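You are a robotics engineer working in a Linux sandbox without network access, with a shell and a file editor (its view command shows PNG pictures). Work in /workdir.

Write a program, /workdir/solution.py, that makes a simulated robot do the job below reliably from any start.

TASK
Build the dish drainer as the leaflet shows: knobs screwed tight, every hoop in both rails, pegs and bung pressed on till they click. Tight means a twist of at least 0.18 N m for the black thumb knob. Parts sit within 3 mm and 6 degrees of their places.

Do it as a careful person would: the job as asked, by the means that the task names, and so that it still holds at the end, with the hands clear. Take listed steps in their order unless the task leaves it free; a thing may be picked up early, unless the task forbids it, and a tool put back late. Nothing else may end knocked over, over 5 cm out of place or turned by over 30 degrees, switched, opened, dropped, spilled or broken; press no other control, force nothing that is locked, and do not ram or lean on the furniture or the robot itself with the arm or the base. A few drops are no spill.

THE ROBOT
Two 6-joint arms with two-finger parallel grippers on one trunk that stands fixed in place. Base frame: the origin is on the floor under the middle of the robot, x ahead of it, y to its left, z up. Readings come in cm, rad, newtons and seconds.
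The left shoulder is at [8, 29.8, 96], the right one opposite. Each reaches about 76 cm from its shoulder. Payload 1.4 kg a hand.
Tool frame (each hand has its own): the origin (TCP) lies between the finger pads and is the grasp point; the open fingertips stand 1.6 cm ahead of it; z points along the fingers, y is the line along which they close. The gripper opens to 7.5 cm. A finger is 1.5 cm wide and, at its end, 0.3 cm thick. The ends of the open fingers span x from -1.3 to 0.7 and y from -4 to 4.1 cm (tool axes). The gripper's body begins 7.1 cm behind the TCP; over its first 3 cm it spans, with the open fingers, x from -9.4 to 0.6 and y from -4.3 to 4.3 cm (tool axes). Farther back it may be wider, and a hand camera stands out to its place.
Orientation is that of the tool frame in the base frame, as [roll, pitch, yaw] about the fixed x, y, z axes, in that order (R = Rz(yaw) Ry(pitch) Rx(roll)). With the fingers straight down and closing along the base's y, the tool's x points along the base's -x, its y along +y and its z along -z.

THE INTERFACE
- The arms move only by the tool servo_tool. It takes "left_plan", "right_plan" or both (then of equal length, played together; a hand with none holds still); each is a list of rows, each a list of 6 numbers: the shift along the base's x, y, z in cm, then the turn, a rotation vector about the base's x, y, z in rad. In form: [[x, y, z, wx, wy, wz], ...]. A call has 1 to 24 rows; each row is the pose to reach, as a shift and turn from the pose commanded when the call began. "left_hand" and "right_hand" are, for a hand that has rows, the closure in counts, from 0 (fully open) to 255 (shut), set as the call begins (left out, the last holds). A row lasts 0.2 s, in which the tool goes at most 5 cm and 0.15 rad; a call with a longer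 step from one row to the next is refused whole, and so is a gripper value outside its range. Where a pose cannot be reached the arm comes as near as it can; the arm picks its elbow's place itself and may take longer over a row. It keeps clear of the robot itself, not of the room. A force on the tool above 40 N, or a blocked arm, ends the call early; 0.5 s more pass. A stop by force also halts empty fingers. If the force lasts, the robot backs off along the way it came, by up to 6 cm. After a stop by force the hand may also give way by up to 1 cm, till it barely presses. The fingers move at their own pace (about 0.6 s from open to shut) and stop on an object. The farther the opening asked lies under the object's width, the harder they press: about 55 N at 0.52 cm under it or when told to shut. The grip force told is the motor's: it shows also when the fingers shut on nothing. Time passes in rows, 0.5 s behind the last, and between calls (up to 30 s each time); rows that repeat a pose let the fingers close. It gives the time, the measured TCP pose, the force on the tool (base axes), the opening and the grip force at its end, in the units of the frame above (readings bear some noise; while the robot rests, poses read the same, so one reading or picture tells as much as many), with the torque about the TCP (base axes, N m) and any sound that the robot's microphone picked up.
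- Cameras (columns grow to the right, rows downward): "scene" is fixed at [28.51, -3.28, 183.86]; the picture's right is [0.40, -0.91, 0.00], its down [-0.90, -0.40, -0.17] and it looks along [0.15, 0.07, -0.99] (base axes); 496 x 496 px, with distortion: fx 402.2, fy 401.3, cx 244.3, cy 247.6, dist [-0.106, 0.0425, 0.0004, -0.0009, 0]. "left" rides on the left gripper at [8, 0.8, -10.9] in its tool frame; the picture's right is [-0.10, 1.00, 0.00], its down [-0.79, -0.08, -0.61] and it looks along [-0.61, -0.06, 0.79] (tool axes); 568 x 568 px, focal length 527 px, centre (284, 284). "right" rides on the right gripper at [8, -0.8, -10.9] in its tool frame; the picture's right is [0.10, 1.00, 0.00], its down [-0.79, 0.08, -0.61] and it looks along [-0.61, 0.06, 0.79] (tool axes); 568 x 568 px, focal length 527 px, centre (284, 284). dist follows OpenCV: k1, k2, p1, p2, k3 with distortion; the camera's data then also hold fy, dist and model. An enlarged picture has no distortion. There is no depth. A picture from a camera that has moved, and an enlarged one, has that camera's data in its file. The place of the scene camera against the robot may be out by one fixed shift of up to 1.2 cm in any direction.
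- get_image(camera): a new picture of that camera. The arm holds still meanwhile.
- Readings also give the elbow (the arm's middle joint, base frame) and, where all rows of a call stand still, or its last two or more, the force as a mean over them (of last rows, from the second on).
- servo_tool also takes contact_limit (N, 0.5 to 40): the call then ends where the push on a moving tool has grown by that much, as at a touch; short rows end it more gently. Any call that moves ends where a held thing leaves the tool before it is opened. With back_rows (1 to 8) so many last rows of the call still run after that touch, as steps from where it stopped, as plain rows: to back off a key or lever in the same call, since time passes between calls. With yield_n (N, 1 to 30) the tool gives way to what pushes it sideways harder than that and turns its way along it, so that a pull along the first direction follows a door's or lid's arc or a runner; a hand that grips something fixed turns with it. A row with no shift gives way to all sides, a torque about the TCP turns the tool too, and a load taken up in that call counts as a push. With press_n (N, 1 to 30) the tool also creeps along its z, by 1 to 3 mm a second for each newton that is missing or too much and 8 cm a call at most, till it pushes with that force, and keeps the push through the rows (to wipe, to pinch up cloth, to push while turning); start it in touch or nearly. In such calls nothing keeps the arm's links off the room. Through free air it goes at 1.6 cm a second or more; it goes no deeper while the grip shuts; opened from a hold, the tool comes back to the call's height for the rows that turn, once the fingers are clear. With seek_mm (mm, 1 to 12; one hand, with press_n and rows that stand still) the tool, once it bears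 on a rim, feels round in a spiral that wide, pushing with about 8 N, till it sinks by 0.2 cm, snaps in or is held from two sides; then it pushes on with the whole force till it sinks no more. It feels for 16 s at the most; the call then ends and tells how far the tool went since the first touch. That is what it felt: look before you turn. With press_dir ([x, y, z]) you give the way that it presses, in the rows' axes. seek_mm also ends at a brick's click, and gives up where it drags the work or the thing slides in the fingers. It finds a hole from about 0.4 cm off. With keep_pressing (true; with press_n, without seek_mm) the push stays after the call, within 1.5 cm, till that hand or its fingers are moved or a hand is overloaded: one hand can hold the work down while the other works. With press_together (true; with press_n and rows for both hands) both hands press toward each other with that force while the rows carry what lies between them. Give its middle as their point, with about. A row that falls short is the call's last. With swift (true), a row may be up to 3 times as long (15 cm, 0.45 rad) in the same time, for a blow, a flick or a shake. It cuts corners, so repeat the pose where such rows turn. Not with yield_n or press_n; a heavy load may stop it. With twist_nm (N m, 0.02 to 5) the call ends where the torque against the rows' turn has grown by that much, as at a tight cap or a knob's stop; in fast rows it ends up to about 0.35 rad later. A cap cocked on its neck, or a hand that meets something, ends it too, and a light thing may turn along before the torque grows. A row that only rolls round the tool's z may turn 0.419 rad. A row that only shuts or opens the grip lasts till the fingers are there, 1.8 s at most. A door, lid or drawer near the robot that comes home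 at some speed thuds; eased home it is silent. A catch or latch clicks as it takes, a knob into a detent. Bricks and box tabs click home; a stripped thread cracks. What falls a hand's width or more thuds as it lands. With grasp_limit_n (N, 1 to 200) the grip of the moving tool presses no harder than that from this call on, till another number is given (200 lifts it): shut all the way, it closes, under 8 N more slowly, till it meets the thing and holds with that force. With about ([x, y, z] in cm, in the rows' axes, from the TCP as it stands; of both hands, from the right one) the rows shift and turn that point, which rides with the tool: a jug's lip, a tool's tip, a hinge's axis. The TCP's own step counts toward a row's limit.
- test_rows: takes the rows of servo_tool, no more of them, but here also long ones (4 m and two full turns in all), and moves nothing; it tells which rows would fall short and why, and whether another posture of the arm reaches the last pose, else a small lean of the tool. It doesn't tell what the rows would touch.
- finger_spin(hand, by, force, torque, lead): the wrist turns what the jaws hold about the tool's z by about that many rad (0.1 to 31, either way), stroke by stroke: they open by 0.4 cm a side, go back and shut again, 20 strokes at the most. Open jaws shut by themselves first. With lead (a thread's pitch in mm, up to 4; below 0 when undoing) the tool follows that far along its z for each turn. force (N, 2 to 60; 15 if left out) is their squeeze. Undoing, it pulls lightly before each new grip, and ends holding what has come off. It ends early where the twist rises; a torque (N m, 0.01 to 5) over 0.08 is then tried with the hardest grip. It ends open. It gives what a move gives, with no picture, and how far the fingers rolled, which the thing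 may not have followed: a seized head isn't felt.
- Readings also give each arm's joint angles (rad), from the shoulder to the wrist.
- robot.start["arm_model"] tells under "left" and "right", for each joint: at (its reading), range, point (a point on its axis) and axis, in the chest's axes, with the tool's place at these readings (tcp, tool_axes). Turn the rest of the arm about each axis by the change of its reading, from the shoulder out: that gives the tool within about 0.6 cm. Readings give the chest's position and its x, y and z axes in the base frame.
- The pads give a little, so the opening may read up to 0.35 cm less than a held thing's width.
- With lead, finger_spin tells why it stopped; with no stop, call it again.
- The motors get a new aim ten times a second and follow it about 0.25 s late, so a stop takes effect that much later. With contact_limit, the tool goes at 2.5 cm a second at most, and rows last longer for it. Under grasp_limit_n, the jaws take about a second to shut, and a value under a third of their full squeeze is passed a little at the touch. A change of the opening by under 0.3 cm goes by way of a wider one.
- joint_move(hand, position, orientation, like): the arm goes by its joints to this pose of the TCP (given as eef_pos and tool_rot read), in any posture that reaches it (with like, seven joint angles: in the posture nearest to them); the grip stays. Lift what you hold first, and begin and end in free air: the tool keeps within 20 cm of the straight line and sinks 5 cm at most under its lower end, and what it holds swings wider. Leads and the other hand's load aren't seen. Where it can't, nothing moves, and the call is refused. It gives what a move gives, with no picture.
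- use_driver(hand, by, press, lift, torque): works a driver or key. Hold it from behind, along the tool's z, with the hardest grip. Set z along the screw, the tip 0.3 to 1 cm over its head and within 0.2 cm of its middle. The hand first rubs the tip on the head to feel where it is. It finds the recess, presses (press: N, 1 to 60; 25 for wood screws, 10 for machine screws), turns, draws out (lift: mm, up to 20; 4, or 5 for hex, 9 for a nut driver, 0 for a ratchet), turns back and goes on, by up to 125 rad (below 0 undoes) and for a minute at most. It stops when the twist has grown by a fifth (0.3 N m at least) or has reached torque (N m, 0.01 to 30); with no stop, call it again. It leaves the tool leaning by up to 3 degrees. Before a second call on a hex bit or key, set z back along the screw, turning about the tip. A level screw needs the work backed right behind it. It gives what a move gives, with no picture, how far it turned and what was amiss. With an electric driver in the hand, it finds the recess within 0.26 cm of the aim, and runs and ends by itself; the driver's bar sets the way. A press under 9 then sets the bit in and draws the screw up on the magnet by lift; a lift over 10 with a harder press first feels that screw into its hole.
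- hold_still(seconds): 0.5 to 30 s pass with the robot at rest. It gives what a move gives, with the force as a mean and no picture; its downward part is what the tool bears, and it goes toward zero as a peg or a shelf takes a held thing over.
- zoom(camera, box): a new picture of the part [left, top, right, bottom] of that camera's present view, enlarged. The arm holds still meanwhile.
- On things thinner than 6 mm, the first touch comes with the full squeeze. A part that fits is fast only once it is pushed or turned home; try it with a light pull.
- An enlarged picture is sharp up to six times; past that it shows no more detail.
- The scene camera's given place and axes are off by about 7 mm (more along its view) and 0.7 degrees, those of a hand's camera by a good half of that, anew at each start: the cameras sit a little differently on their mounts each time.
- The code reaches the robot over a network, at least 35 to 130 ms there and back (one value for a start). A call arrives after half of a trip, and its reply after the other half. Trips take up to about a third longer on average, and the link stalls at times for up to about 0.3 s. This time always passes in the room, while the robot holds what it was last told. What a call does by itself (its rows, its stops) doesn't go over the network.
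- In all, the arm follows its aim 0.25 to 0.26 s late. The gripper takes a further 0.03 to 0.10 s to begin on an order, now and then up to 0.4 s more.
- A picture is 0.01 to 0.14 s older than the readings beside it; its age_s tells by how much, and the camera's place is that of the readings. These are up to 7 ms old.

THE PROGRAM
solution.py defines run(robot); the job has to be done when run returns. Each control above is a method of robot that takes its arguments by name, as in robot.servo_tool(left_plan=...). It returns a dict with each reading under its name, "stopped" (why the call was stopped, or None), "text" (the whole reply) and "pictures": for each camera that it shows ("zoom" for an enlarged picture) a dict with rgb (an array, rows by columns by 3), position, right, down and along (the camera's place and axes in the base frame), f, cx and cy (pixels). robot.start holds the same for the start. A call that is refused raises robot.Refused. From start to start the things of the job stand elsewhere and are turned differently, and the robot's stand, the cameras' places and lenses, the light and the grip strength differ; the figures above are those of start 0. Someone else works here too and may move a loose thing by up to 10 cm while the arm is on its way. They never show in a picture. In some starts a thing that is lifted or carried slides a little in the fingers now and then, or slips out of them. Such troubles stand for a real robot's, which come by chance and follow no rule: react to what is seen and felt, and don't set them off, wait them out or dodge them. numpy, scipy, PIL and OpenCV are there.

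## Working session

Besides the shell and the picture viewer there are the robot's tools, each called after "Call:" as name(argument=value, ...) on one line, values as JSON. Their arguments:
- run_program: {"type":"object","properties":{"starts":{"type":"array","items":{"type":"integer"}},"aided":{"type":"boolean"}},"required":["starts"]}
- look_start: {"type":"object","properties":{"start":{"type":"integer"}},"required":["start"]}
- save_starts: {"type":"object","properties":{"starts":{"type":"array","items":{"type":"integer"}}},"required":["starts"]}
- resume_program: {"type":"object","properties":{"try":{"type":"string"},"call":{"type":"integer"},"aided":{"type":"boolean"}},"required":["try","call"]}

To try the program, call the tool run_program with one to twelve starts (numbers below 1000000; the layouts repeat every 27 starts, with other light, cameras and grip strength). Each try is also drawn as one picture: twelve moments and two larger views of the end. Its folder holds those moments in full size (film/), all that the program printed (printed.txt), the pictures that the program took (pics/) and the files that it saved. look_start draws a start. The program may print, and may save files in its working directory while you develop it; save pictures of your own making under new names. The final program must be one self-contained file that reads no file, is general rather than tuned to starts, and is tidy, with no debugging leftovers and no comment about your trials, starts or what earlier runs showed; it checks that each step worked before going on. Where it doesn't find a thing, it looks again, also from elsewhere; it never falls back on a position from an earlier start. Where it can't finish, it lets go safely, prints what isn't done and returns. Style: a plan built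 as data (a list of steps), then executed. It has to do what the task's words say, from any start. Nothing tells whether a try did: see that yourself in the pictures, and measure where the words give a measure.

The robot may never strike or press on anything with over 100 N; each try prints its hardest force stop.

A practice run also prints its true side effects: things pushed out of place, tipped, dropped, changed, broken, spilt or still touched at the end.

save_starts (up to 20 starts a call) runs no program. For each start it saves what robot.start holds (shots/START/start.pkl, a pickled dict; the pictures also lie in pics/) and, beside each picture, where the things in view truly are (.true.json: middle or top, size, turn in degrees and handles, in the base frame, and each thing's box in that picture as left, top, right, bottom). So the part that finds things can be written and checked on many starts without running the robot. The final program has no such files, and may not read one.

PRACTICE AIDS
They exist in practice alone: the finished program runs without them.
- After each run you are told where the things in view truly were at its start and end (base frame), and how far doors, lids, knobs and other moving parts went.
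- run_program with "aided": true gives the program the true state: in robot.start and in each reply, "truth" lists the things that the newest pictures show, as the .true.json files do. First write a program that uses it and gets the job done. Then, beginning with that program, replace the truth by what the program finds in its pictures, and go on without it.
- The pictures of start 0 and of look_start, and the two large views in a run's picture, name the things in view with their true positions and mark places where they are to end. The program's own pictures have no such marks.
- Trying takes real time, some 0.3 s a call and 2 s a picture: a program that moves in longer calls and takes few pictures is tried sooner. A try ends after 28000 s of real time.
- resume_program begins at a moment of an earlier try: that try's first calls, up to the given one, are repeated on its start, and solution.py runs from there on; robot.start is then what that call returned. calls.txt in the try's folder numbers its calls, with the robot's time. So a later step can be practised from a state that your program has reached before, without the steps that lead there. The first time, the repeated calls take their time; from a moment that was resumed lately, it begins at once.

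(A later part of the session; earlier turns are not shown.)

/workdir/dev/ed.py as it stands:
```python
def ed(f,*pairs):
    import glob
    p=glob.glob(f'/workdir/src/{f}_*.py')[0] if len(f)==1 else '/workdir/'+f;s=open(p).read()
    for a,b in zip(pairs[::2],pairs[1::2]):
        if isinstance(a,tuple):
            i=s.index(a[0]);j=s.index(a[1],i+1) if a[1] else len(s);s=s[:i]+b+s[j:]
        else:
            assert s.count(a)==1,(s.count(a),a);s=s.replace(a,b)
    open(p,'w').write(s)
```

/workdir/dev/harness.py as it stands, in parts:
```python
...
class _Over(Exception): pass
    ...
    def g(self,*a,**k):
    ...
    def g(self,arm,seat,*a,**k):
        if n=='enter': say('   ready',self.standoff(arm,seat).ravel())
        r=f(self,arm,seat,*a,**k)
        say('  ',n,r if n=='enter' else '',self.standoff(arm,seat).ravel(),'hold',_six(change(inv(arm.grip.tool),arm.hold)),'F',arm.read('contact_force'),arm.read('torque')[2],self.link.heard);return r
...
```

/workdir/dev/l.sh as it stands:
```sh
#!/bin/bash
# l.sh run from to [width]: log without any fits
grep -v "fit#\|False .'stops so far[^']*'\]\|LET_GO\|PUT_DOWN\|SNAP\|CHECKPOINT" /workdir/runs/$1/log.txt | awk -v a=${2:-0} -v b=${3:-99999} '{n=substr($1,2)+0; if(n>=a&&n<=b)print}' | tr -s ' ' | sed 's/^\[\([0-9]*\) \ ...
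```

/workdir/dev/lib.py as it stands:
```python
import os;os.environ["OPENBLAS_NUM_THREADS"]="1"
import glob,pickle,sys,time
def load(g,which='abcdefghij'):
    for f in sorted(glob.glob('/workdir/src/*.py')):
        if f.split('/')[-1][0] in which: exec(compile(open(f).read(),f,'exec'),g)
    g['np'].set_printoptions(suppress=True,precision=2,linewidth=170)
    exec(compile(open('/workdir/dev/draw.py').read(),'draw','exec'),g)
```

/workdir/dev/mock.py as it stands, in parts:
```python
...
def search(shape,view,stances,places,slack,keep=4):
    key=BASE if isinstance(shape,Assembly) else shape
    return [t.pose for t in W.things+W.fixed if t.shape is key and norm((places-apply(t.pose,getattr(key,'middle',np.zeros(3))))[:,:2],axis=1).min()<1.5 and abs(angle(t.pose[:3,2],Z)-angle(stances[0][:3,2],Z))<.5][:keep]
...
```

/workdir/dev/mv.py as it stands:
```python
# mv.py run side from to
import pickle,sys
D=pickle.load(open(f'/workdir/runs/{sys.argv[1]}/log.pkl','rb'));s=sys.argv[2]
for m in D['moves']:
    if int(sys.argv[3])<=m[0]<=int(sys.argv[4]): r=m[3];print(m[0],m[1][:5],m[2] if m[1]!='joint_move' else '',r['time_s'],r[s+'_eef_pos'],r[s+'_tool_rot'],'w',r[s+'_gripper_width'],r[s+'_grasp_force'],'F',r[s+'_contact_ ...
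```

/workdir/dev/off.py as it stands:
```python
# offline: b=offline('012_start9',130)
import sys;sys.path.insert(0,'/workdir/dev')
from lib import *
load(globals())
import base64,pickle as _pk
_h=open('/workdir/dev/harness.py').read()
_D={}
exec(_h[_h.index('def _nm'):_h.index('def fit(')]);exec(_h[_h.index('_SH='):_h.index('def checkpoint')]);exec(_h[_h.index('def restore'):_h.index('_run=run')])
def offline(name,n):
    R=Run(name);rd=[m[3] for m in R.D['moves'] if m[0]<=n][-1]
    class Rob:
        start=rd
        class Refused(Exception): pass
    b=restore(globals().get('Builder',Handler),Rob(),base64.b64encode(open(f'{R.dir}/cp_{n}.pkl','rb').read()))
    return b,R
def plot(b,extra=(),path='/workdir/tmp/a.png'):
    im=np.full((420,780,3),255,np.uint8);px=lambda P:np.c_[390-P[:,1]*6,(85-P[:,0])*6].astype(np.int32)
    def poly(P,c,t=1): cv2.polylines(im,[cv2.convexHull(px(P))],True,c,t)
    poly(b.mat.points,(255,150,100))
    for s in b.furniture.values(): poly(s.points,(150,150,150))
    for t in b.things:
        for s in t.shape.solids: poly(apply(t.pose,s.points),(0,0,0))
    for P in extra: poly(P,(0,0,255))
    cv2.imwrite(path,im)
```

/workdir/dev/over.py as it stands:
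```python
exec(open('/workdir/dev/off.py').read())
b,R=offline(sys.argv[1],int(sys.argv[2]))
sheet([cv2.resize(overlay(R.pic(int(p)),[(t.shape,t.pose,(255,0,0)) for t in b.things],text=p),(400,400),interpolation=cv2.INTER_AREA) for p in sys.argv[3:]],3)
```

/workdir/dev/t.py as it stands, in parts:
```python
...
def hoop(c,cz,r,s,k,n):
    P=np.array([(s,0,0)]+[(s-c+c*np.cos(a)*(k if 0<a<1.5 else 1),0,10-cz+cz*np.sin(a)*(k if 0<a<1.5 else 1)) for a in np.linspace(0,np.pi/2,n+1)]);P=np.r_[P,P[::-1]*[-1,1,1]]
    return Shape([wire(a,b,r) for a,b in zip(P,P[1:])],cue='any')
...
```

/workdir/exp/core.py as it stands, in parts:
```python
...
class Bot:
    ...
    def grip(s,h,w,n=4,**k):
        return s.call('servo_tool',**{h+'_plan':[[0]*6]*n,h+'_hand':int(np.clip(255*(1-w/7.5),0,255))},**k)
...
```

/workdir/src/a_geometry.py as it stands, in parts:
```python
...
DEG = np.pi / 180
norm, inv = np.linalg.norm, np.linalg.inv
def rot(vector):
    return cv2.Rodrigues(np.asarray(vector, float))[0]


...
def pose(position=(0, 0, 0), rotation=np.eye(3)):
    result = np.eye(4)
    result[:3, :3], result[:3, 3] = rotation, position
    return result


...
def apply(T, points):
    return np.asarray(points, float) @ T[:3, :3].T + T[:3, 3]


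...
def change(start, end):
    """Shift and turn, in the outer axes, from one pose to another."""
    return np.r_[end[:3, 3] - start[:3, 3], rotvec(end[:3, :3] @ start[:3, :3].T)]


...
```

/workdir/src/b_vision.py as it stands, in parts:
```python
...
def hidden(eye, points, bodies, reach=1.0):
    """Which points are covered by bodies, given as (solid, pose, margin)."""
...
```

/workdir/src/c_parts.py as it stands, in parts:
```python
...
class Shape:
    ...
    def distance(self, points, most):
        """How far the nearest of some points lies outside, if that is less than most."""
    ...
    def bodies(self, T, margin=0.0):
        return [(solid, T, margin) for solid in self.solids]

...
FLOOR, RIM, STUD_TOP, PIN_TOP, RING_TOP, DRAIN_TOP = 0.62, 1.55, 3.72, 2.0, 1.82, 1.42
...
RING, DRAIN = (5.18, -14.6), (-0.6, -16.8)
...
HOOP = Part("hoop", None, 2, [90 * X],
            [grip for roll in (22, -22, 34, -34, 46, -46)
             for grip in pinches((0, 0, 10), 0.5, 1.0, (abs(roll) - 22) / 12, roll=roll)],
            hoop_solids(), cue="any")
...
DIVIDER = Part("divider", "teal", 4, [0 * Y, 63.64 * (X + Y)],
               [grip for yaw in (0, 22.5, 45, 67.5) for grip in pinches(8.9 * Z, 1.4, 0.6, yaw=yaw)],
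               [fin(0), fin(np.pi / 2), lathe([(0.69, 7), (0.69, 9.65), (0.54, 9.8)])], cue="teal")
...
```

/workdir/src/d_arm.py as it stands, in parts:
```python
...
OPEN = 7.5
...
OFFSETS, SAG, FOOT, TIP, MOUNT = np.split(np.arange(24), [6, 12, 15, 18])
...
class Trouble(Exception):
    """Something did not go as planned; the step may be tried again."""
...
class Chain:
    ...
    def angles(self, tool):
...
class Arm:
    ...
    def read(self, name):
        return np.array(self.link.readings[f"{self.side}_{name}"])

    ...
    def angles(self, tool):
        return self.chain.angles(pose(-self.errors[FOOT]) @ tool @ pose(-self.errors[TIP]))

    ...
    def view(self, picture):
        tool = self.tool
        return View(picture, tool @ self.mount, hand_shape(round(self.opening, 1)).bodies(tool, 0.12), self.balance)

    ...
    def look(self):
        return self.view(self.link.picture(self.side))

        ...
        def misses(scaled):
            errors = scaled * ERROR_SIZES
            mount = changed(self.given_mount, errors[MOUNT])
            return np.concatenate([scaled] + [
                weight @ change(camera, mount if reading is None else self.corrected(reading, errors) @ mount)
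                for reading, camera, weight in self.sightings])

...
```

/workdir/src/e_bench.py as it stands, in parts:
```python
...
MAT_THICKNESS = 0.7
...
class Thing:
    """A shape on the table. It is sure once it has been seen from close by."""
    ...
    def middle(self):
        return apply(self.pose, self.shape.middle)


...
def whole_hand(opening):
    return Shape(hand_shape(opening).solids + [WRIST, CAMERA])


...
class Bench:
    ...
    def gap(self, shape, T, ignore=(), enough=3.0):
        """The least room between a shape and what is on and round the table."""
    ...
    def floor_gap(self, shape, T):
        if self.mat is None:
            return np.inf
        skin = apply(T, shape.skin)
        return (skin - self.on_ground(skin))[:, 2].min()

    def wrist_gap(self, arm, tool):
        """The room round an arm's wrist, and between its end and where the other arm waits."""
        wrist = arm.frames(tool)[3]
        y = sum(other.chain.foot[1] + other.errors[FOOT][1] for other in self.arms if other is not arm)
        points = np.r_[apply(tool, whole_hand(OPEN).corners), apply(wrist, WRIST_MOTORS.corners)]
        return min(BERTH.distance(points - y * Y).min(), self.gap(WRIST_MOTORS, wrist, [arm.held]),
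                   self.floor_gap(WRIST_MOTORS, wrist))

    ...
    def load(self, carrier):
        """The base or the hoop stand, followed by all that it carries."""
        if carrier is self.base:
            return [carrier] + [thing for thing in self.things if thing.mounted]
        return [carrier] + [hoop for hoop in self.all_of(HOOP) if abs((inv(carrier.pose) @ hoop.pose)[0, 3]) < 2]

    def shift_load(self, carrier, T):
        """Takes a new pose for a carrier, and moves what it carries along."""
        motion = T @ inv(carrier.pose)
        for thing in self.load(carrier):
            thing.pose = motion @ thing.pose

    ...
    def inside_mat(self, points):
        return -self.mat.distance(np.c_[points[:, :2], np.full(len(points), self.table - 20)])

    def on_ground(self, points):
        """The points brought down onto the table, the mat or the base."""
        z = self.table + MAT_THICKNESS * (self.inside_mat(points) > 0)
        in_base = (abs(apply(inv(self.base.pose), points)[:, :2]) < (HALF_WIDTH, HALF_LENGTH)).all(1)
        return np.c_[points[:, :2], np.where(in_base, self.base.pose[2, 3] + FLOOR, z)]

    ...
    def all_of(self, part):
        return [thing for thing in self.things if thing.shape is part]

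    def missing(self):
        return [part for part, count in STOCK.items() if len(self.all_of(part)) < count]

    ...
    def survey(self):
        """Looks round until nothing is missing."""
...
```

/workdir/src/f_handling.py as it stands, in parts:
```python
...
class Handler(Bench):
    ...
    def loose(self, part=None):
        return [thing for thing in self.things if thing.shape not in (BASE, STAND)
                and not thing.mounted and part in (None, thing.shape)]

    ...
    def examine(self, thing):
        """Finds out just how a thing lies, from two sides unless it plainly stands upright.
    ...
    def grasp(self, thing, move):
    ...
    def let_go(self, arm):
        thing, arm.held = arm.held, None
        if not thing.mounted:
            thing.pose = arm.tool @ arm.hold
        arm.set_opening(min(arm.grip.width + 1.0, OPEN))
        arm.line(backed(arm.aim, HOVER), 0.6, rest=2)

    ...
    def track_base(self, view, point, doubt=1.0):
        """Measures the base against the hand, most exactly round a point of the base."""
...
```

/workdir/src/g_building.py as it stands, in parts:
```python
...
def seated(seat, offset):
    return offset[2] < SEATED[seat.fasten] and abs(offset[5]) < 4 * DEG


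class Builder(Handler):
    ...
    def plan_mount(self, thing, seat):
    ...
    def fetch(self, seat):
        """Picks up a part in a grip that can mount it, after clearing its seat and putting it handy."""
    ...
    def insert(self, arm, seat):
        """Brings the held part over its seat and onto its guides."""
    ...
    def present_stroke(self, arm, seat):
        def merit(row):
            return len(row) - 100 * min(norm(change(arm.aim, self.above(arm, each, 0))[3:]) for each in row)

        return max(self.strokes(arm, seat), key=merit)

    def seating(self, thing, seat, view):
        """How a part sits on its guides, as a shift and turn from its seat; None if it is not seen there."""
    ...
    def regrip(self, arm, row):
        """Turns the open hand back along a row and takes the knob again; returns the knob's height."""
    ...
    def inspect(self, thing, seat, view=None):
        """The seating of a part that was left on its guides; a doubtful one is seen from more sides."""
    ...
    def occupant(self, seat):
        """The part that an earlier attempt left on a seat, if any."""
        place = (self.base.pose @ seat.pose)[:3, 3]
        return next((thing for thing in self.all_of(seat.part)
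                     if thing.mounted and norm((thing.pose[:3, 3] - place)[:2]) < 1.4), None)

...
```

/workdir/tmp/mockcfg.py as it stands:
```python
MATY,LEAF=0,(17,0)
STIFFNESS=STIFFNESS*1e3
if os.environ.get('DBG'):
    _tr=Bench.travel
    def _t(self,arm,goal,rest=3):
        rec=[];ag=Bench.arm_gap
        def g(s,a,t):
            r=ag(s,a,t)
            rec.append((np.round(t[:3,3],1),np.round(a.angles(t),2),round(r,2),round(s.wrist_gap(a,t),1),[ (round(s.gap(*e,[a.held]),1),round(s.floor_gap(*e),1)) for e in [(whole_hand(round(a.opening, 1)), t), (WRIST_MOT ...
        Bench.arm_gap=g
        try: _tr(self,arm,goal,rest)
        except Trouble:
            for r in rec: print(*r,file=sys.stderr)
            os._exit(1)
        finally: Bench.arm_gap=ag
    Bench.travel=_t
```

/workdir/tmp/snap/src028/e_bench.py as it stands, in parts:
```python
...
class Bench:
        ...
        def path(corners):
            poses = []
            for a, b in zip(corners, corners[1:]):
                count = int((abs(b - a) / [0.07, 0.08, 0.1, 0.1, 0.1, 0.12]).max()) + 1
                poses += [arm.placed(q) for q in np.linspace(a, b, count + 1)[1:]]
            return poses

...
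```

View /workdir/tmp/a.png

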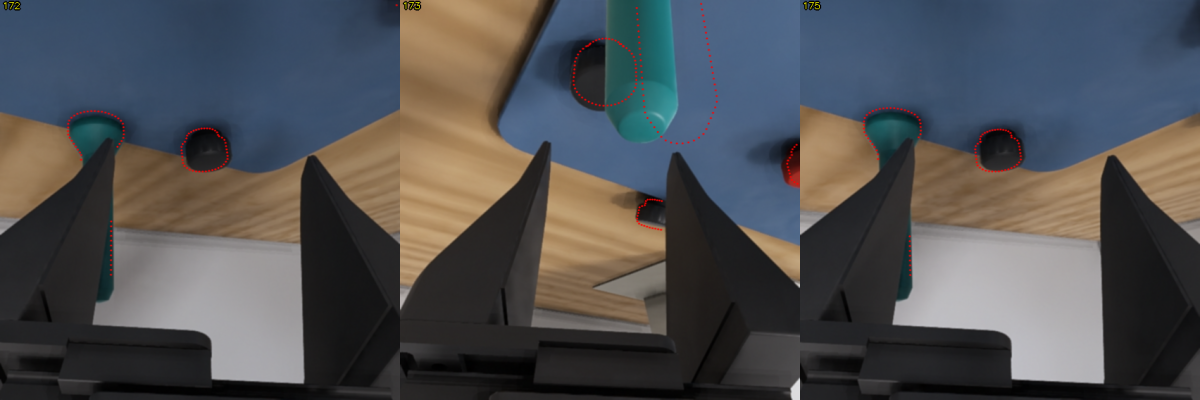

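```bash
cd /workdir && python - <<'E'
import sys;sys.path.insert(0,'dev')
from ed import ed
ed('e','''        self.failed_grips = []
''','''        self.misses = []
''','''    """A shape on the table. It is sure once it has been seen from close by."""
''','''    """A shape on the table, and the poses of the tool that failed to grip it.

    It is sure once it has been seen from close by.
    """
''','''    def bodies(self, *but):
''','''    def bodies(self, *but, margin=0.15):
''','else 0.15)]','else margin)]',
'''        """Whether a part could be there without passing through a known thing."""
        inner = apply(T, part.inner)
''','''        """Whether a part could be there without passing through a known thing, or being one."""
        if any(thing is not but and not thing.sure and norm(thing.middle - apply(T, part.middle)) < 3.5
               for thing in self.all_of(part)):
            return False
        inner = apply(T, part.inner)
''')
ed('f','''                    extra += sum(4 for other in thing.failed_grips if norm(change(other.tool, grip.tool)) < 0.5)
''','','thing.failed_grips.append(grip)','thing.misses.append(move.start @ grip.tool)','thing.failed_grips.clear()','thing.misses.clear()',
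'''                    options.append((0.3 / room + 0.2 * abs(arm.angles(tool)[5]), T, tool))
''','''                    misses = sum(norm(change(miss, tool) / [3, 3, 3, 1, 1, 1]) < 0.45 for miss in thing.misses)
                    options.append((0.3 / room + 0.2 * abs(arm.angles(tool)[5]) + 3 * misses, T, tool))
''','''                    cost += 1 / gap + 2 * hidden((tool @ arm.mount)[:3, 3], sights, self.bodies(thing, self.base)).sum()
''','''                    screens = self.bodies(thing, self.base, margin=0.15 if thing in ignore else 0.9)
                    cost += 1 / gap + 2 * hidden((tool @ arm.mount)[:3, 3], sights, screens).sum()
''','''                if self.missing():
                    self.survey()
                elif doubtful := [thing for thing in self.loose() if not thing.sure]:
                    self.examine(min(doubtful, key=lambda thing: thing.middle[1]))
''','''                if doubtful := [thing for thing in self.loose() if not thing.sure]:
                    self.examine(min(doubtful, key=lambda thing: thing.middle[1]))
                elif self.missing():
                    self.survey()
''')
E
dev/l.sh 033_start70 745 800 | cut -c1-150 | head -40; python dev/mv.py 033_start70 right 768 773
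```

```text
749 p177 -> 0.25
750 p177 turn {'swift': True} False M [0.1 0.58 0.14] F [8. 4.5 2.2] lag 1.7 j6 -0.728
750 p177 REGRIP right 
755 p178 -> 0.16
756 p178 turn {'twist_nm': 0.15} False M [-0.03 0.33 0.14] F [-7. -3.9 -3.4] lag 0.9 j6 -0.586
756 p178 REGRIP right 
761 p179 -> 0.16
762 p179 turn {'twist_nm': 0.15} False M [-0.1 0.47 0.09] F [9. 4.5 1.7] lag 1.7 j6 -0.607
762 p179 REGRIP right 
767 p180 -> 0.08
768 p180 turn {'twist_nm': 0.15} False M [-0.03 0.5 0.12] F [7.4 3.2 0.6] lag 1.5 j6 -0.607
768 p180 REGRIP right 
772 p181 REPLY servo_tool False ['right hand out of reach, approached as far as the arm can: row 1 (row 1: joint 6 at its end (1 is at the shoulder); 
772 p181 TROUBLE in regrip the right arm was stopped: out of reach
772 p181 RECOVER
775 p181 CHECK_BASE
778 p182 INSPECT knob@[50.22 -9.61 74.91] T0 
782 p184 -> [-0.01 -0.02 0.27 0.09 -0.14 -0.]
782 p184 GRASP knob@[50.25 -9.37 75.19] T0 move(right c=2.6 g=0.00 z0=[0. -0. -1.] to [50.25 -9.37 74.91] x1=[-0.32 0.95 -0.])
790 p186 turn {'twist_nm': 0.25} False M [0.06 -0.47 0.11] F [8.1 1.1 2.7] lag 1.9 j6 1.841
790 p186 REGRIP right 
795 p187 -> 0.20
796 p187 turn {'swift': True} False M [0.14 -0.54 0.09] F [7.3 1.3 0.3] lag 3.2 j6 1.676
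796 p187 REGRIP right 
768 servo {'twist_nm': 0.15} 1638.8 [50.95, -8.45, 79.85] [3.127, 0.037, -2.049] w 2.54 57.5 F [7.4, 3.2, 0.6]  
769 servo {'right_hand': 71} 1640.0 [50.23, -8.75, 79.7] [3.11, 0.012, -2.082] w 5.46 0.0 F [7.0, 4.3, -2.0]  
770 servo {'swift': True} 1642.4 [50.12, -8.59, 79.53] [3.129, 0.016, -0.573] w 5.46 0.0 F [9.0, 5.4, -1.7]  
772 servo {} 1643.8 [50.11, -8.59, 79.53] [3.129, 0.016, -0.573] w 5.46 0.0 F [7.8, 4.2, -2.1]  
773 joint  1644.7 [50.09, -8.66, 79.48] [3.129, 0.016, -0.573] w 5.46 0.1 F [1.5, 0.1, -0.3]  
```

```bash
cd /workdir && dev/l.sh 033_start88 397 430 | cut -c1-150 | head -20; python dev/mv.py 033_start88 right 405 412; sed -n 1780,1788p runs/033_start88/log.txt | tr -s ' '| cut -c1-130
```

```text
397 p102 INSPECT knob@[46.49 15.57 76.15] T0 v126
397 p102 -> [-0.01 -0.02 0.1 0.1 -0.01 -0.]
397 p102 ===== mount knob 2
397 p102 EXAMINE knob@[24.48 -21.78 72.69] T0
404 p104 GRASP knob@[24.41 -21.74 72.71] T0 move(right c=4.2 g=1.00 z0=[0.12 0.48 -0.87] to [41.65 -0.47 74.01] x1=[-0.87 -0. -0.5])
409 p105 TROUBLE in grasp the fingers met something on their way to the knob
409 p105 RECOVER
414 p105 CHECK_BASE
417 p106 EXAMINE knob@[24.69 -21.67 72.8] T0
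419 p107 GRASP knob@[24.56 -21.44 72.62] T0 move(right c=5.3 g=0.25 z0=[0.04 0.12 -0.99] to [41.63 0.5 74.01] x1=[-0.99 -0. -0.13])
405 servo {'right_hand': 95} 880.5 [27.52, -18.67, 82.14] [-2.869, 0.107, 1.742] w 4.69 0.0 F [1.3, -0.5, -2.0]  
406 servo {} 886.0 [24.44, -22.44, 100.85] [2.899, 0.237, -2.613] w 4.69 0.2 F [3.1, 2.0, 2.9]  
407 servo {} 890.6 [25.97, -23.3, 80.45] [-3.082, 0.508, -1.734] w 4.69 0.0 F [-0.5, 0.0, 3.7]  
409 servo {} 894.1 [25.82, -22.94, 76.32] [-3.102, 0.52, -1.808] w 4.67 0.1 F [-6.6, -3.8, 26.8]  
410 servo {} 895.7 [26.18, -22.8, 78.84] [-3.088, 0.527, -1.799] w 4.7 0.0 F [-0.2, -1.7, -3.3]  
411 servo {} 897.3 [26.38, -22.75, 81.33] [-3.08, 0.531, -1.796] w 4.7 0.0 F [0.6, -0.4, -4.4]  
412 servo {} 899.0 [26.5, -22.7, 83.82] [-3.068, 0.534, -1.789] w 4.7 0.0 F [1.9, -1.5, -3.6]  
[404 p104 877s] fit#1661 match knob s=0.75 n=50 at [ 24.36 -21.82 72.68] d=[-0.01 -0.01 0. -0.71 0.7 0.29]
[404 p104 877s] fit#1662 match knob s=0.75 n=53 at [ 24.37 -21.8 72.68] d=[-0.11 -0.02 -0.01 -2.53 2.26 2.44]
[404 p104 877s] fit#1663 match knob s=0.57 n=48 at [ 24.15 -22.56 73.87] d=[-0.05 0.08 -0.14 5.31 -2.04 -0.98]
[404 p104 877s] fit#1664 match knob s=0.57 n=48 at [ 25.01 -22.43 73.83] d=[-0.42 0.12 -0.19 6.41 3.48 3.33]
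[404 p104 877s] fit#1665 match knob s=0.50 n=69 at [ 24.39 -21.91 74.54] d=[-0.09 0.37 0.05 -7.48 3.01 -3.66]
[404 p104 877s] fit#1666 match bung s=0.88 n=43 at [ 27.36 -29.56 73.27] d=[-0.23 -0.13 -0.05 0.28 0.67 -1.81]
[404 p104 877s] GRASP knob@[ 24.41 -21.74 72.71] T0 move(right c=4.2 g=1.00 z0=[ 0.12 0.48 -0.87] to [41.65 -0.47 74.01] x1=[-0.87
[408 p105 891s] fit#1667 match knob s=0.73 n=57 at [ 24.69 -21.67 72.8 ] d=[ 0.28 0.07 0.08 0.11 -0.05 -3.98]
[409 p105 894s] TROUBLE in grasp the fingers met something on their way to the knob
```

```bash
cd /workdir && python - <<'E'
import sys;sys.path.insert(0,'dev')
from ed import ed
ed('g','''        row = self.present_stroke(arm, seat)
        for _ in range(500 // len(row)):
            height = self.regrip(arm, row)
''','''        for _ in range(500 // len(self.present_stroke(arm, seat))):
            row = self.present_stroke(arm, seat)
            height = self.regrip(arm, row)
''')
E
python dev/over.py 033_start88 397 104 105 108; cat > tmp/q.py <<'E'
exec(open('/workdir/dev/off.py').read())
b,R=offline('033_start88',397)
a=b.arms[1]
for c,n,k,r in R.D['moves']:
    if c in(407,409,410):
        b.link.readings=r;T=a.tool;print(c,T[:3,3].round(2),r['right_contact_force'],r['right_torque'],r['right_joint angles'],r['right_elbow'])
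        h=whole_hand(4.7)
        print([round(b.furniture['platform'].distance(apply(T,s.points)).min(),1) for s in h.solids],round(b.floor_gap(h,T),2),round(b.wrist_gap(a,T),1),round(b.gap(h,T),2))
print(b.furniture['platform'].points.max(0),[a.errors[FOOT].round(1) for a in b.arms],b.table,b.mat.points.min(0))
E
python tmp/q.py
```

```text
407 [ 24.25 -22.46  79.23] [-0.5, 0.0, 3.7] [-0.13, 0.09, -0.08] [0.145, -0.112, 0.0, 2.714, 0.309, 1.11, -1.192] [4.98, -29.93, 122.19]
[np.float64(5.5), np.float64(3.2), np.float64(10.8), np.float64(10.6), np.float64(1.1), np.float64(4.3), np.float64(1.8)] 4.77 3.0 1.08
409 [ 24.1  -22.1   75.17] [-6.6, -3.8, 26.8] [-0.3, -0.34, -0.08] [0.159, 0.094, 0.0, 2.793, -0.003, 1.112, -1.103] [10.6, -29.6, 122.19]
[np.float64(5.4), np.float64(3.0), np.float64(10.6), np.float64(10.3), np.float64(0.8), np.float64(4.2), np.float64(0.8)] 0.76 3.0 0.69
410 [ 24.45 -21.97  77.63] [-0.2, -1.7, -3.3] [0.02, -0.06, 0.0] [0.161, -0.04, 0.0, 2.756, 0.152, 1.11, -1.101] [6.79, -29.59, 122.5]
[np.float64(5.7), np.float64(3.3), np.float64(10.9), np.float64(10.6), np.float64(1.1), np.float64(4.4), np.float64(1.1)] 2.71 3.0 1.07
[15.51 46.05 88.63] [array([-1.3,  1.1, -1.7]), array([-0.7,  1. , -1.1])] 72.69018338272195 [ 26.87 -34.09  33.39]
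```

View /workdir/tmp/a.png

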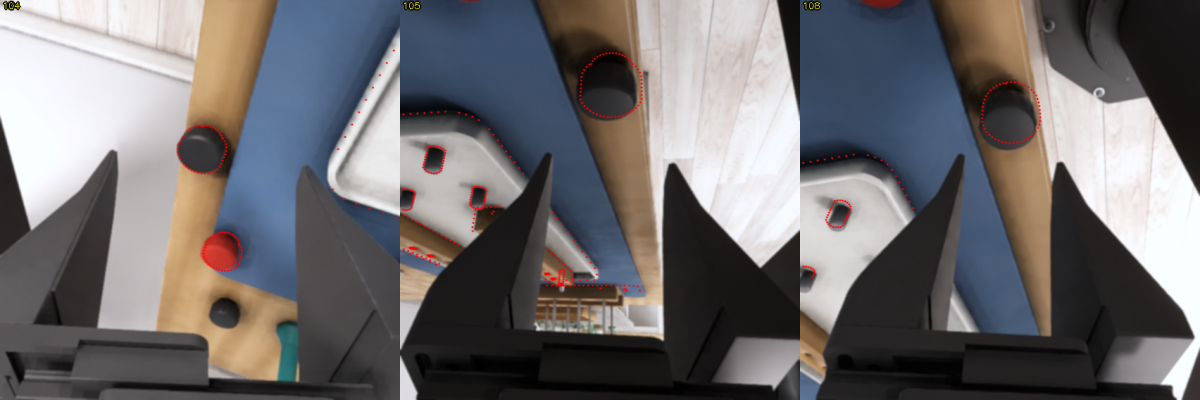

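```bash
cd /workdir && python - <<'E'
import sys;sys.path.insert(0,'dev')
from ed import ed
ed('e','''    def floor_gap(self, shape, T):
''','''    def floor_gap(self, shape, T, margin=0.0):
''','self.on_ground(skin))','self.on_ground(skin, margin))','''    def on_ground(self, points):
        """The points brought down onto the table, the mat or the base."""
        z = self.table + MAT_THICKNESS * (self.inside_mat(points) > 0)
''','''    def on_ground(self, points, margin=0.0):
        """The points brought down onto the table, the base or the mat, which is taken wider by a margin."""
        z = self.table + MAT_THICKNESS * (self.inside_mat(points) > -margin)
''')
ed('f','''                    best = min(best, (cost, T), key=lambda option: option[0])
''','''                    cost += 3 * (self.floor_gap(hand, tool, 0.6) < 0.1)
                    best = min(best, (cost, T), key=lambda option: option[0])
''')
E
cat dev/hoops.py; python dev/hoops.py 033
```

```text
import pickle,numpy as np,sys,glob
for d in sorted(glob.glob(f'runs/{sys.argv[1]}*')):
    D=pickle.load(open(d+'/log.pkl','rb'));S={}
    for c,p,t in D.get('truth',[]):
        b=[x for x in t if x['name']=='drainer base']
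        if not b: continue
        b=b[0];a=np.radians(b['yaw']+90);R=np.array([[np.cos(a),np.sin(a)],[-np.sin(a),np.cos(a)]])
        for x in t:
            if x['name']=='wire hoop' and abs(x['centre'][2]-80.4)<.15:
                q=R@(np.array(x['centre'][:2])-b['centre'][:2])
                k=round((q[1]+2)/3)
                if 0<=k<6 and abs(q[0])<1:
                    v=x['tilt']*np.sign(q[1]+2-3*k) if x['tilt']>1 else x['tilt']
                    L=S.setdefault(k,[])
                    if not L or L[-1][1]!=v: L.append((c,v))
    print(d[-7:],' | '.join(' '.join(f'{c}:{v:.0f}' for c,v in S[k]) for k in sorted(S)))
tart108 847:0 1058:1 | 871:1 | 893:1 896:3 | 918:1 921:-4 | 947:1 | 970:0 973:-3
tart109 877:1 | 898:1 | 922:-2 987:-3 | 954:1 | 984:0 987:-3 1062:-4 | 1010:0 1013:1
start56 
start57 975:1 | 1000:1 1003:0 1177:1 | 1024:1 | 1049:1 1152:2 | 1076:0 | 1102:0 1105:2
start70 1059:0 1062:2 | 1084:1 | 1112:1 | 1134:1 | 1158:1 | 1185:1 1188:0 1314:1
start86 982:-2 | 1060:0 1090:1 | 1090:1 | 1115:1 1119:-2
start88 790:0 794:-2 | 819:1 | 843:1 | 864:1 | 894:1
start89 742:1 | 766:1 | 791:1 797:2 | 818:1 821:2 | 843:1 | 873:1 876:0
start91 814:0 817:-2 | 843:0 1111:1 | 865:1 | 896:2 | 922:1 926:3 1027:4 | 950:1 953:3
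start92 756:1 759:0 | 784:1 | 808:1 | 833:1 | 859:0 863:3 | 885:1 888:3
start94 749:1 931:-2 | 777:0 781:1 | 803:1 | 831:1 | 854:0 858:1 | 888:0
start96 768:1 | 789:1 | 816:1 | 841:2 | 866:1 869:0 | 890:0 1006:1
```

```bash
cd /workdir && cat > tmp/h2.py <<'E'
import pickle,numpy as np,sys,glob,re
for d in sys.argv[1:]:
    d='runs/'+d;D=pickle.load(open(d+'/log.pkl','rb'));S={}
    for c,p,t in D.get('truth',[]):
        b=[x for x in t if x['name']=='drainer base']
        if not b: continue
        b=b[0];a=np.radians(b['yaw']+90);R=np.array([[np.cos(a),np.sin(a)],[-np.sin(a),np.cos(a)]])
        for x in t:
            if x['name']=='wire hoop' and abs(x['centre'][2]-80.4)<.35:
                q=R@(np.array(x['centre'][:2])-b['centre'][:2]);X=x
                k=round((q[1]+2)/3)
                if 0<=k<6 and abs(q[0])<1:
                    L=S.setdefault(k,[]);v=(x['tilt'],x['centre'][2])
                    if not L or L[-1][1]!=v: L.append((c,v,q[1]+2-3*k))
    print(d);log=open(d+'/log.txt').read()
    M=re.findall(r'INSPECT hoop.*\n(?:.*fit#.*\n)*.*-> \[(.*)\]',log)
    for k in sorted(S): print('  ',' '.join(f'{c}:T{v[0]} z{v[1]} dy{y:.2f}' for c,v,y in S[k]),'| meas',M[k].split() if k<len(M) else '')
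print(X,b)
E
python tmp/h2.py 033_start108 033_start109 033_start91 033_start92
```

```text
runs/033_start108
   844:T1 z80.6 dy-0.00 847:T0 z80.4 dy0.00 1058:T1 z80.4 dy0.00 | meas ['0.01', '0.02', '-0.04', '0.14', '0.47', '0.17']
   868:T1 z80.6 dy0.00 871:T1 z80.4 dy0.00 | meas ['0.', '0.01', '-0.03', '-0.35', '0.42', '0.29']
   893:T1 z80.5 dy0.00 896:T3 z80.4 dy0.20 | meas ['0.01', '0.', '-0.05', '-2.16', '0.4', '-0.19']
   918:T1 z80.5 dy-0.00 921:T4 z80.4 dy-0.30 | meas ['0.', '0.01', '-0.', '3.71', '0.25', '0.13']
   944:T1 z80.6 dy0.00 947:T1 z80.4 dy0.10 | meas ['0.', '0.01', '-0.03', '-0.07', '0.38', '0.21']
   970:T0 z80.5 dy0.01 973:T3 z80.4 dy-0.29 | meas ['0.', '0.', '-0.05', '3.53', '0.15', '0.19']
runs/033_start109
   874:T2 z80.6 dy0.00 877:T1 z80.4 dy0.00 | meas ['0.02', '0.01', '-0.08', '-0.5', '0.48', '-0.18']
   898:T1 z80.5 dy-0.10 901:T1 z80.4 dy-0.10 | meas ['0.02', '0.01', '-0.07', '0.93', '0.49', '-0.15']
   922:T2 z80.5 dy-0.20 924:T2 z80.4 dy-0.20 987:T3 z80.4 dy-0.20 | meas ['0.01', '0.01', '-0.05', '2.58', '0.28', '-0.1']
   954:T1 z80.5 dy-0.10 957:T1 z80.4 dy0.00 | meas ['0.01', '0.01', '-0.05', '-0.05', '0.36', '0.']
   984:T0 z80.5 dy0.00 987:T3 z80.4 dy-0.30 1062:T4 z80.4 dy-0.30 | meas ['0.01', '0.', '-0.08', '3.87', '0.55', '-0.12']
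   1010:T0 z80.5 dy0.00 1013:T1 z80.4 dy0.00 | meas ['-0.', '-0.', '-0.1', '0.21', '0.11', '0.38']
runs/033_start91
   814:T0 z80.5 dy0.09 817:T2 z80.4 dy-0.11 | meas ['-0.', '0.01', '-0.07', '2.12', '0.11', '0.02']
   840:T1 z80.6 dy0.10 843:T0 z80.4 dy0.10 1111:T1 z80.4 dy0.10 | meas ['-0.', '0.01', '-0.07', '-0.2', '0.09', '0.18']
   865:T1 z80.5 dy0.10 868:T1 z80.4 dy0.10 | meas ['-0.', '0.01', '-0.05', '-0.49', '0.14', '0.07']
   893:T1 z80.6 dy0.01 896:T2 z80.4 dy0.22 | meas ['-0.', '-0.', '-0.07', '-1.46', '0.16', '0.08']
   922:T1 z80.5 dy0.12 926:T3 z80.4 dy0.32 1027:T4 z80.4 dy0.32 | meas ['-0.', '-0.01', '-0.07', '-2.58', '0.19', '-0.08']
   950:T1 z80.5 dy0.03 953:T3 z80.4 dy0.23 | meas ['0.01', '-0.', '-0.03', '-2.32', '0.5', '-0.3']
runs/033_start92
   756:T1 z80.5 dy0.06 759:T0 z80.4 dy0.08 | meas ['0.01', '0.01', '-0.07', '0.01', '0.2', '0.16']
   781:T1 z80.6 dy0.10 784:T1 z80.4 dy0.12 | meas ['0.', '0.01', '-0.04', '-0.17', '0.47', '0.26']
   805:T1 z80.6 dy0.13 808:T1 z80.4 dy0.13 | meas ['-0.', '0.01', '-0.05', '-0.08', '0.05', '0.17']
   830:T1 z80.6 dy0.06 833:T1 z80.4 dy0.07 | meas ['0.01', '0.01', '0.', '-0.23', '0.34', '0.2']
   857:T1 z80.7 dy0.08 859:T0 z80.4 dy-0.02 863:T3 z80.4 dy0.28 | meas ['-0.', '-0.01', '-0.05', '-1.74', '0.21', '-0.1']
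   885:T1 z80.5 dy0.01 888:T3 z80.4 dy0.22 | meas ['0.', '0.', '-0.05', '-1.98', '0.11', '-0.13']
{'name': 'wire hoop', 'centre': [38.8, 15.5, 80.4], 'size': [10.6, 0.5, 10.3], 'yaw': 172.0, 'tilt': 3, 'foot_top_z': [75.3, 85.6]} {'name': 'drainer base', 'centre': [37.0, 2.4, 76.5], 'size': [39.6, 19.6, 3.7], 'yaw': -98.0, 'tilt': 0, 'foot_top_z': [74.7, 78.4]}
```

```bash
cd /workdir && cat > tmp/h3.py <<'E'
import pickle,numpy as np,sys,glob,re
from scipy.spatial.transform import Rotation as Ro
np.set_printoptions(suppress=True,precision=2,linewidth=200)
for d in sorted(glob.glob('runs/033_*')):
    D=pickle.load(open(d+'/log.pkl','rb'));log=open(d+'/log.txt').read()
    M=re.findall(r'\[(\d+) .*INSPECT hoop.*\n(?:.*fit#.*\n)*.*-> \[(.*)\]',log)
    for c,m in M:
        c=int(c);mv=[x for x in D['moves'] if x[0]<=c][-3:]
        side='left' if 'left_hand' in mv[1][2] else 'right'
        P=np.array([x[3][side+'_eef_pos'] for x in mv]);R=Ro.from_euler('xyz',mv[0][3][side+'_tool_rot']).as_matrix()
        s=np.sign(R[1,1]);lean=-float(m.split()[3])
        T=[t for cc,p,t in D['truth'] if cc==c][0];b=[x for x in T if x['name']=='drainer base'][0];a=np.radians(b['yaw']+90);Rb=np.array([[np.cos(a),np.sin(a)],[-np.sin(a),np.cos(a)]])
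        H=[(np.linalg.norm(np.array(x['centre'][:2])-P[0,:2]),x) for x in T if x['name']=='wire hoop' and x['centre'][2]>80.3];x=max(H,key=lambda h:(Rb@np.array(h[1]['centre'][:2]))[1])[1]
        q=Rb@(np.array(x['centre'][:2])-b['centre'][:2]);dy=(q[1]+3.5)%3-1.5
        if x['tilt']>1 or len(sys.argv)>1: print(d[-6:],c,side,'zy',R[1,2].round(2),'open',((P[1]-P[0])@R*[1,s,1]),'back',((P[2]-P[1])@R*[1,s,1]),'F',np.array(mv[0][3][side+'_contact_force']),'T',x['tilt'],round(dy,2))
E
python tmp/h3.py; python tmp/h3.py all | grep "T [01] " | awk 'NR%3==0'
```

```text
art108 896 left zy -0.36 open [-0.01  0.13  0.13] back [-0.25  0.06 -4.3 ] F [-0.6  0.8  2.4] T 3 0.2
art108 921 left zy -0.37 open [ 0.03 -0.11  0.02] back [-0.16  0.25 -4.07] F [ 4.9 -0.4  5. ] T 4 -0.3
art108 973 left zy -0.36 open [ 0.05 -0.01  0.05] back [-0.64  0.14 -4.21] F [ 0.2 -0.2  2.8] T 3 -0.29
art109 928 right zy -0.01 open [0. 0. 0.] back [0. 0. 0.] F [ 0.3 -0.3  0.3] T 2 -0.2
art109 987 left zy -0.36 open [-0.    0.11  0.06] back [-0.62  0.23 -4.25] F [-0.5  0.   3.6] T 3 -0.3
tart57 1105 left zy -0.35 open [-0.02 -0.01 -0.03] back [-1.09  0.17 -3.97] F [-1.6  0.5  3.8] T 2 0.1
tart70 1062 left zy -0.3 open [-0.04 -0.06 -0.  ] back [-0.91  0.32 -3.87] F [ 2.5 -1.5  2.3] T 2 0.2
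tart86 986 right zy -0.03 open [0. 0. 0.] back [0. 0. 0.] F [0.2 0.8 0. ] T 2 -0.2
tart86 1123 right zy -0.03 open [0. 0. 0.] back [0. 0. 0.] F [-0.8 -0.4 -0.1] T 2 -0.1
tart88 794 right zy -0.0 open [0. 0. 0.] back [0. 0. 0.] F [0.4 0.1 0.2] T 2 -0.1
tart89 797 right zy 0.07 open [ 0.01  0.   -0.  ] back [0. 0. 0.] F [0.3 0.6 0.1] T 2 0.11
tart89 821 left zy -0.37 open [-0.06  0.07  0.02] back [-0.1   0.06 -4.18] F [0.3 0.4 2.2] T 2 0.11
tart91 817 left zy -0.36 open [0.2  0.11 0.22] back [-0.32  0.16 -4.27] F [-0.4  0.2  2.4] T 2 -0.11
tart91 896 left zy -0.35 open [-0.    0.13  0.05] back [-0.23  0.11 -4.09] F [-0.3  0.4  2.4] T 2 0.22
tart91 926 right zy 0.03 open [0. 0. 0.] back [0. 0. 0.] F [-0.3 -0.4 -0.6] T 3 0.32
tart91 953 left zy -0.35 open [ 0.04 -0.05  0.04] back [-0.23  0.21 -4.16] F [-0.9  0.4  2.6] T 3 0.23
tart92 863 right zy -0.01 open [0. 0. 0.] back [ 0.01  0.   -0.  ] F [ 0.3 -0.3 -0.2] T 3 0.28
tart92 888 left zy -0.36 open [0.05 0.03 0.04] back [ 0.  -0.1 -4.1] F [ 0.7 -0.5  3. ] T 3 0.22
tart96 844 left zy -0.34 open [ 0.01 -0.06  0.02] back [-0.03 -0.02 -4.07] F [ 0.6 -0.3  2.2] T 2 0.11
art108 947 left zy -0.37 open [0.03 0.03 0.05] back [-0.32  0.24 -4.14] F [-0.8 -0.8  2.9] T 1 0.1
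art109 957 left zy -0.43 open [-0.02 -0.01 -0.02] back [-0.27  0.24 -4.03] F [4.6 0.8 4.3] T 1 0.0
tart57 1003 left zy -0.36 open [-0.03  0.04  0.13] back [-0.03  0.18 -4.26] F [ 1.5 -0.1  3.4] T 0 -0.0
tart57 1079 left zy -0.36 open [0.04 0.01 0.14] back [-0.55  0.07 -4.18] F [-0.9 -0.4  2.9] T 0 0.0
tart70 1137 left zy -0.33 open [-0.12 -0.04 -0.04] back [-0.49  0.27 -4.04] F [ 7.2 -2.   2.4] T 1 0.12
tart86 1060 left zy -0.35 open [-0.12 -0.    0.09] back [-0.5   0.   -4.05] F [ 1.9 -0.1  2.2] T 0 0.0
tart88 843 left zy -0.35 open [-0.03  0.04  0.01] back [-0.08  0.22 -4.08] F [-0.2 -0.7  2. ] T 1 0.1
tart89 745 left zy -0.37 open [-0.    0.    0.22] back [-0.13  0.03 -4.17] F [ 4.2 -2.3  4.2] T 1 -0.0
tart89 876 left zy -0.37 open [-0.09  0.04  0.18] back [-0.57  0.04 -4.16] F [2.1 0.9 4.5] T 0 0.12
tart92 759 left zy -0.34 open [ 0.11 -0.05  0.1 ] back [-0.03  0.05 -4.14] F [ 2.9 -0.9  4.1] T 0 0.08
tart92 833 left zy -0.36 open [0.02 0.04 0.08] back [ 0.18  0.07 -4.12] F [-0.3  0.7  2.2] T 1 0.07
tart94 806 left zy -0.42 open [0.04 0.09 0.18] back [-0.6  -0.07 -4.18] F [-8.   4.1  1. ] T 1 0.1
tart94 888 right zy 0.03 open [0. 0. 0.] back [0. 0. 0.] F [-1.   0.4  1.3] T 0 0.01
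tart96 820 right zy -0.0 open [0. 0. 0.] back [ 0.01 -0.   -0.  ] F [ 0.2 -0.2  0.3] T 1 -0.1
```

```bash
cd /workdir && python - <<'E'
import sys;sys.path.insert(0,'dev')
from ed import ed
ed('c','''Grip = namedtuple("Grip", "tool point width pitch cost")
''','''

class Grip(namedtuple("Grip", "tool point width pitch cost")):
    """Where the tool stands to a part that it holds at a point."""

    @property
    def release(self):
        """The opening at which the fingers are clear of the part."""
        return max(self.width + 1.0, 2.2)
''')
ed('f','hold.grip.width + 1.0','hold.grip.release','min(arm.grip.width + 1.0, OPEN)','arm.grip.release','grip.width + 1, ignore','grip.release, ignore',
'''        """Follows a thing as the hand comes nearer."""
        if thing.mounted:
            self.track_base(view, apply(inv(self.base.pose), thing.pose[:3, 3]))
''','''        """Follows a thing as the hand comes nearer; one that is on its guides goes with the base."""
        if thing.mounted:
            self.track_base(view, apply(inv(self.base.pose), thing.pose[:3, 3]))
            return
''',' > 0.3 and not thing.mounted:',' > 0.3:')
ed('g','grip.width + 1.0, ignore','grip.release, ignore',
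('    def mount(self, seat):','    def lift_clear'),'''    def take_again(self, thing, seat, offset):
        """Grips a part that is already on its guides."""
        thing.pose = self.base.pose @ seat.pose @ pose(Z * offset[2], rot(Z * offset[5]))
        move = self.plan_mount(thing, seat)
        if not move:
            raise Trouble(f"the {seat.part.name} cannot be gripped again")
        self.grasp(thing, move)
        return move

    def finish(self, move, seat):
        """Brings the held part home and lets go of it; returns its seating."""
        arm, thing, seat = move.arm, move.arm.held, seat._replace(pose=inv(self.base.pose) @ move.end)
        self.link.heard = ""
        if not thing.mounted:
            self.insert(arm, seat)
        getattr(self, seat.fasten)(arm, seat)
        self.let_go(arm)
        return self.inspect(thing, seat, arm.look())

    def mount(self, seat):
        thing = self.occupant(seat)
        if thing and thing.finished:
            return
        move = self.take_again(thing, seat, self.inspect(thing, seat)) if thing else self.fetch(seat)
        thing = move.arm.held
        for tries_left in (2, 1, 0):
            offset = self.finish(move, seat)
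            thing.finished = seated(seat, offset)
            if not thing.finished:
                raise Trouble(f"the {seat.part.name} does not sit right")
            if seat.part is not HOOP or abs(offset[3]) < UPRIGHT or not tries_left:
                return
            move = self.take_again(thing, seat, offset)

''','''  # the most that a seated part may seem to stand proud
''','''  # the most that a seated part may seem to stand proud
UPRIGHT = 1.6 * DEG  # a hoop that leans more in the play of its holes is set straight
''')
E
grep -n "width + 1" src/*.py
```

```text
src/c_parts.py:125:        return max(self.width + 1.0, 2.2)
```

```bash
cd /workdir && python - <<'E'
import sys;sys.path.insert(0,'dev')
from ed import ed
ed('g',('    def mount(self, seat):','    def lift_clear'),'''    def mount(self, seat):
        thing = self.occupant(seat)
        move = self.take_again(thing, seat, self.inspect(thing, seat)) if thing else self.fetch(seat)
        thing = move.arm.held
        offset = self.finish(move, seat)
        for _ in range(2):
            if seat.part is HOOP and abs(offset[3]) > UPRIGHT:
                offset = self.finish(self.take_again(thing, seat, offset), seat)
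        if not seated(seat, offset):
            raise Trouble(f"the {seat.part.name} does not sit right")
        thing.finished = True

''')
E
cat > tmp/w.py <<'E'
# whole assembly at the divider's approach
exec(open('/workdir/dev/off.py').read())
import re,os
_f=fit
for d in sorted(glob.glob('runs/033_*')):
    name=os.path.basename(d);log=open(d+'/log.txt').read()
    m=re.search(r'CHECKPOINT (\d+) mount cup',log);m2=re.search(r'CHECKPOINT (\d+) mount divider',log)
    if not m2: continue
    b,R=offline(name,int(m.group(1)));b.things=[t for t in b.things if t is b.base or t.mounted]
    seen=set();out=[]
    for f in R.fits:
        if f['by']=='track_base' and int(m.group(1))<f['call']<=int(m2.group(1)) and f['call'] not in seen:
            seen.add(f['call']);v=R.view(f['views'][0]);P=[]
            if f['count']>=80: continue
            for fin in(False,True):
                for t in b.things: t.finished=fin
                b.shift_load(b.base,f['guess']);L=[]
                def fit(*a,**k): r=_f(*a,**k);L.append(r);return r
                dv=[g for g in R.fits if g['shape']=='divider' and g['call']<=f['call']][-1];t=Thing(DIVIDER,dv['pose']);b.things.append(t)
                try: b.track_base(v,np.array([*RING,FLOOR]),f['spread'][0]/.12);e=''
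                except Trouble: e='RAISE'
                b.things.remove(t)
                P.append(f"s{L[0].support:.2f} n{L[0].count} {(apply(b.base.pose,[*RING,8.6])-apply(f['guess'],[*RING,8.6])).round(2)}{e}")
            print(name,f['call'],*P)
E
python tmp/w.py; python dev/mock.py 0 2 3 7 10 16 2>&1 | cut -c1-200
```

```text
033_start109 1054 s0.99 n15 [ 0.02 -0.    0.01] s0.84 n42 [ 0.04 -0.29  0.03]
033_start109 1056 s0.82 n20 [ 0.11 -0.03  0.08] s0.67 n77 [ 0.07 -0.34  0.16]
033_start109 1062 s0.64 n63 [-0.17 -0.09 -0.02] s0.65 n289 [-0.16 -0.17 -0.02]
033_start109 1065 s0.84 n21 [ 0.03 -0.04  0.09] s0.71 n245 [ 0.09 -0.1   0.13]
033_start57 1144 s0.00 n6 [ 0. -0.  0.] s0.81 n21 [-0.13 -0.14 -0.03]
033_start57 1146 s0.98 n15 [-0.03  0.01 -0.02] s0.66 n49 [-0.17 -0.06  0.18]
033_start57 1152 s0.57 n51 [-0.15 -0.02  0.15] s0.61 n272 [-0.07 -0.07  0.06]
033_start57 1155 s0.81 n20 [ 0.02 -0.02  0.1 ] s0.69 n234 [ 0.1  -0.08  0.06]
033_start70 1277 s0.00 n9 [0. 0. 0.] s0.79 n30 [-0.17 -0.22 -0.07]
033_start70 1279 s0.97 n16 [-0.08  0.   -0.06] s0.74 n54 [-0.1  -0.05 -0.04]
033_start70 1285 s0.66 n51 [ 0.02 -0.   -0.05] s0.61 n271 [-0.01 -0.02 -0.1 ]
033_start70 1287 s0.65 n51 [ 0.02 -0.02 -0.02] s0.61 n270 [ 0.03 -0.04 -0.08]
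033_start70 1291 s0.91 n22 [0.01 0.03 0.07] s0.69 n242 [0.02 0.05 0.09]
033_start89 915 s0.96 n16 [ 0.08 -0.06  0.03] s0.79 n52 [ 0.06 -0.29  0.05]
033_start89 917 s0.94 n18 [-0.03 -0.01 -0.02] s0.79 n64 [-0.06 -0.23 -0.02]
033_start89 923 s0.62 n64 [-0.09  0.    0.04] s0.61 n298 [-0.07 -0.09 -0.03]
033_start89 926 s0.80 n23 [ 0.04 -0.13  0.08] s0.69 n250 [ 0.11 -0.23  0.01]
033_start91 994 s0.78 n68 [-0.03 -0.04 -0.03] s0.70 n183 [-0.02 -0.06 -0.02]
033_start91 996 s0.77 n72 [0.04 0.02 0.07] s0.66 n233 [0.05 0.03 0.08]
033_start92 929 s0.76 n74 [-0.03  0.08  0.02] s0.60 n200 [-0.05 -0.04  0.01]
033_start94 949 s0.77 n73 [-0.01  0.01  0.01] s0.61 n224 [ 0.02 -0.13 -0.01]
033_start96 951 s0.99 n13 [ 0.13 -0.01  0.04] s0.77 n45 [ 0.1  -0.34  0.11]
033_start96 953 s0.93 n14 [-0.03 -0.   -0.02] s0.75 n61 [-0.08 -0.32  0.02]
033_start96 959 s0.57 n64 [-0.11 -0.12  0.05] s0.65 n290 [-0.09 -0.14 -0.02]
033_start96 962 s0.85 n23 [ 0.06 -0.03  0.12] s0.69 n246 [ 0.12 -0.06  0.08]
0 sim 48 cpu 4 puts 0 hits [] base [57. 11.] rows [] Traceback (most recent call last): |   File "<string>" |   File "/workdir/src/g_building.py" |     step.action(self |     ~~~~~~~~~~~^^^^^^^^^^^^^^
2 sim 62 cpu 6 puts 0 hits [] base [60.9  3.4] rows [] Traceback (most recent call last): |   File "<string>" |   File "/workdir/src/g_building.py" |     step.action(self |     ~~~~~~~~~~~^^^^^^^^^^^^
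7 sim 53 cpu 6 puts 0 hits [] base [54.4  5. ] rows [] Traceback (most recent call last): |   File "<string>" |   File "/workdir/src/g_building.py" |     step.action(self |     ~~~~~~~~~~~^^^^^^^^^^^^
3 sim 78 cpu 10 puts 0 hits [] base [57. 11.] rows [] Traceback (most recent call last): |   File "<string>" |   File "/workdir/src/g_building.py" |     step.action(self |     ~~~~~~~~~~~^^^^^^^^^^^^^
10 sim 70 cpu 9 puts 0 hits [] base [52. 11.] rows [] Traceback (most recent call last): |   File "<string>" |   File "/workdir/src/g_building.py" |     step.action(self |     ~~~~~~~~~~~^^^^^^^^^^^^^
16 sim 80 cpu 10 puts 0 hits [] base [52.1 -1. ] rows [] Traceback (most recent call last): |   File "<string>" |   File "/workdir/src/g_building.py" |     step.action(self |     ~~~~~~~~~~~^^^^^^^^^^
```

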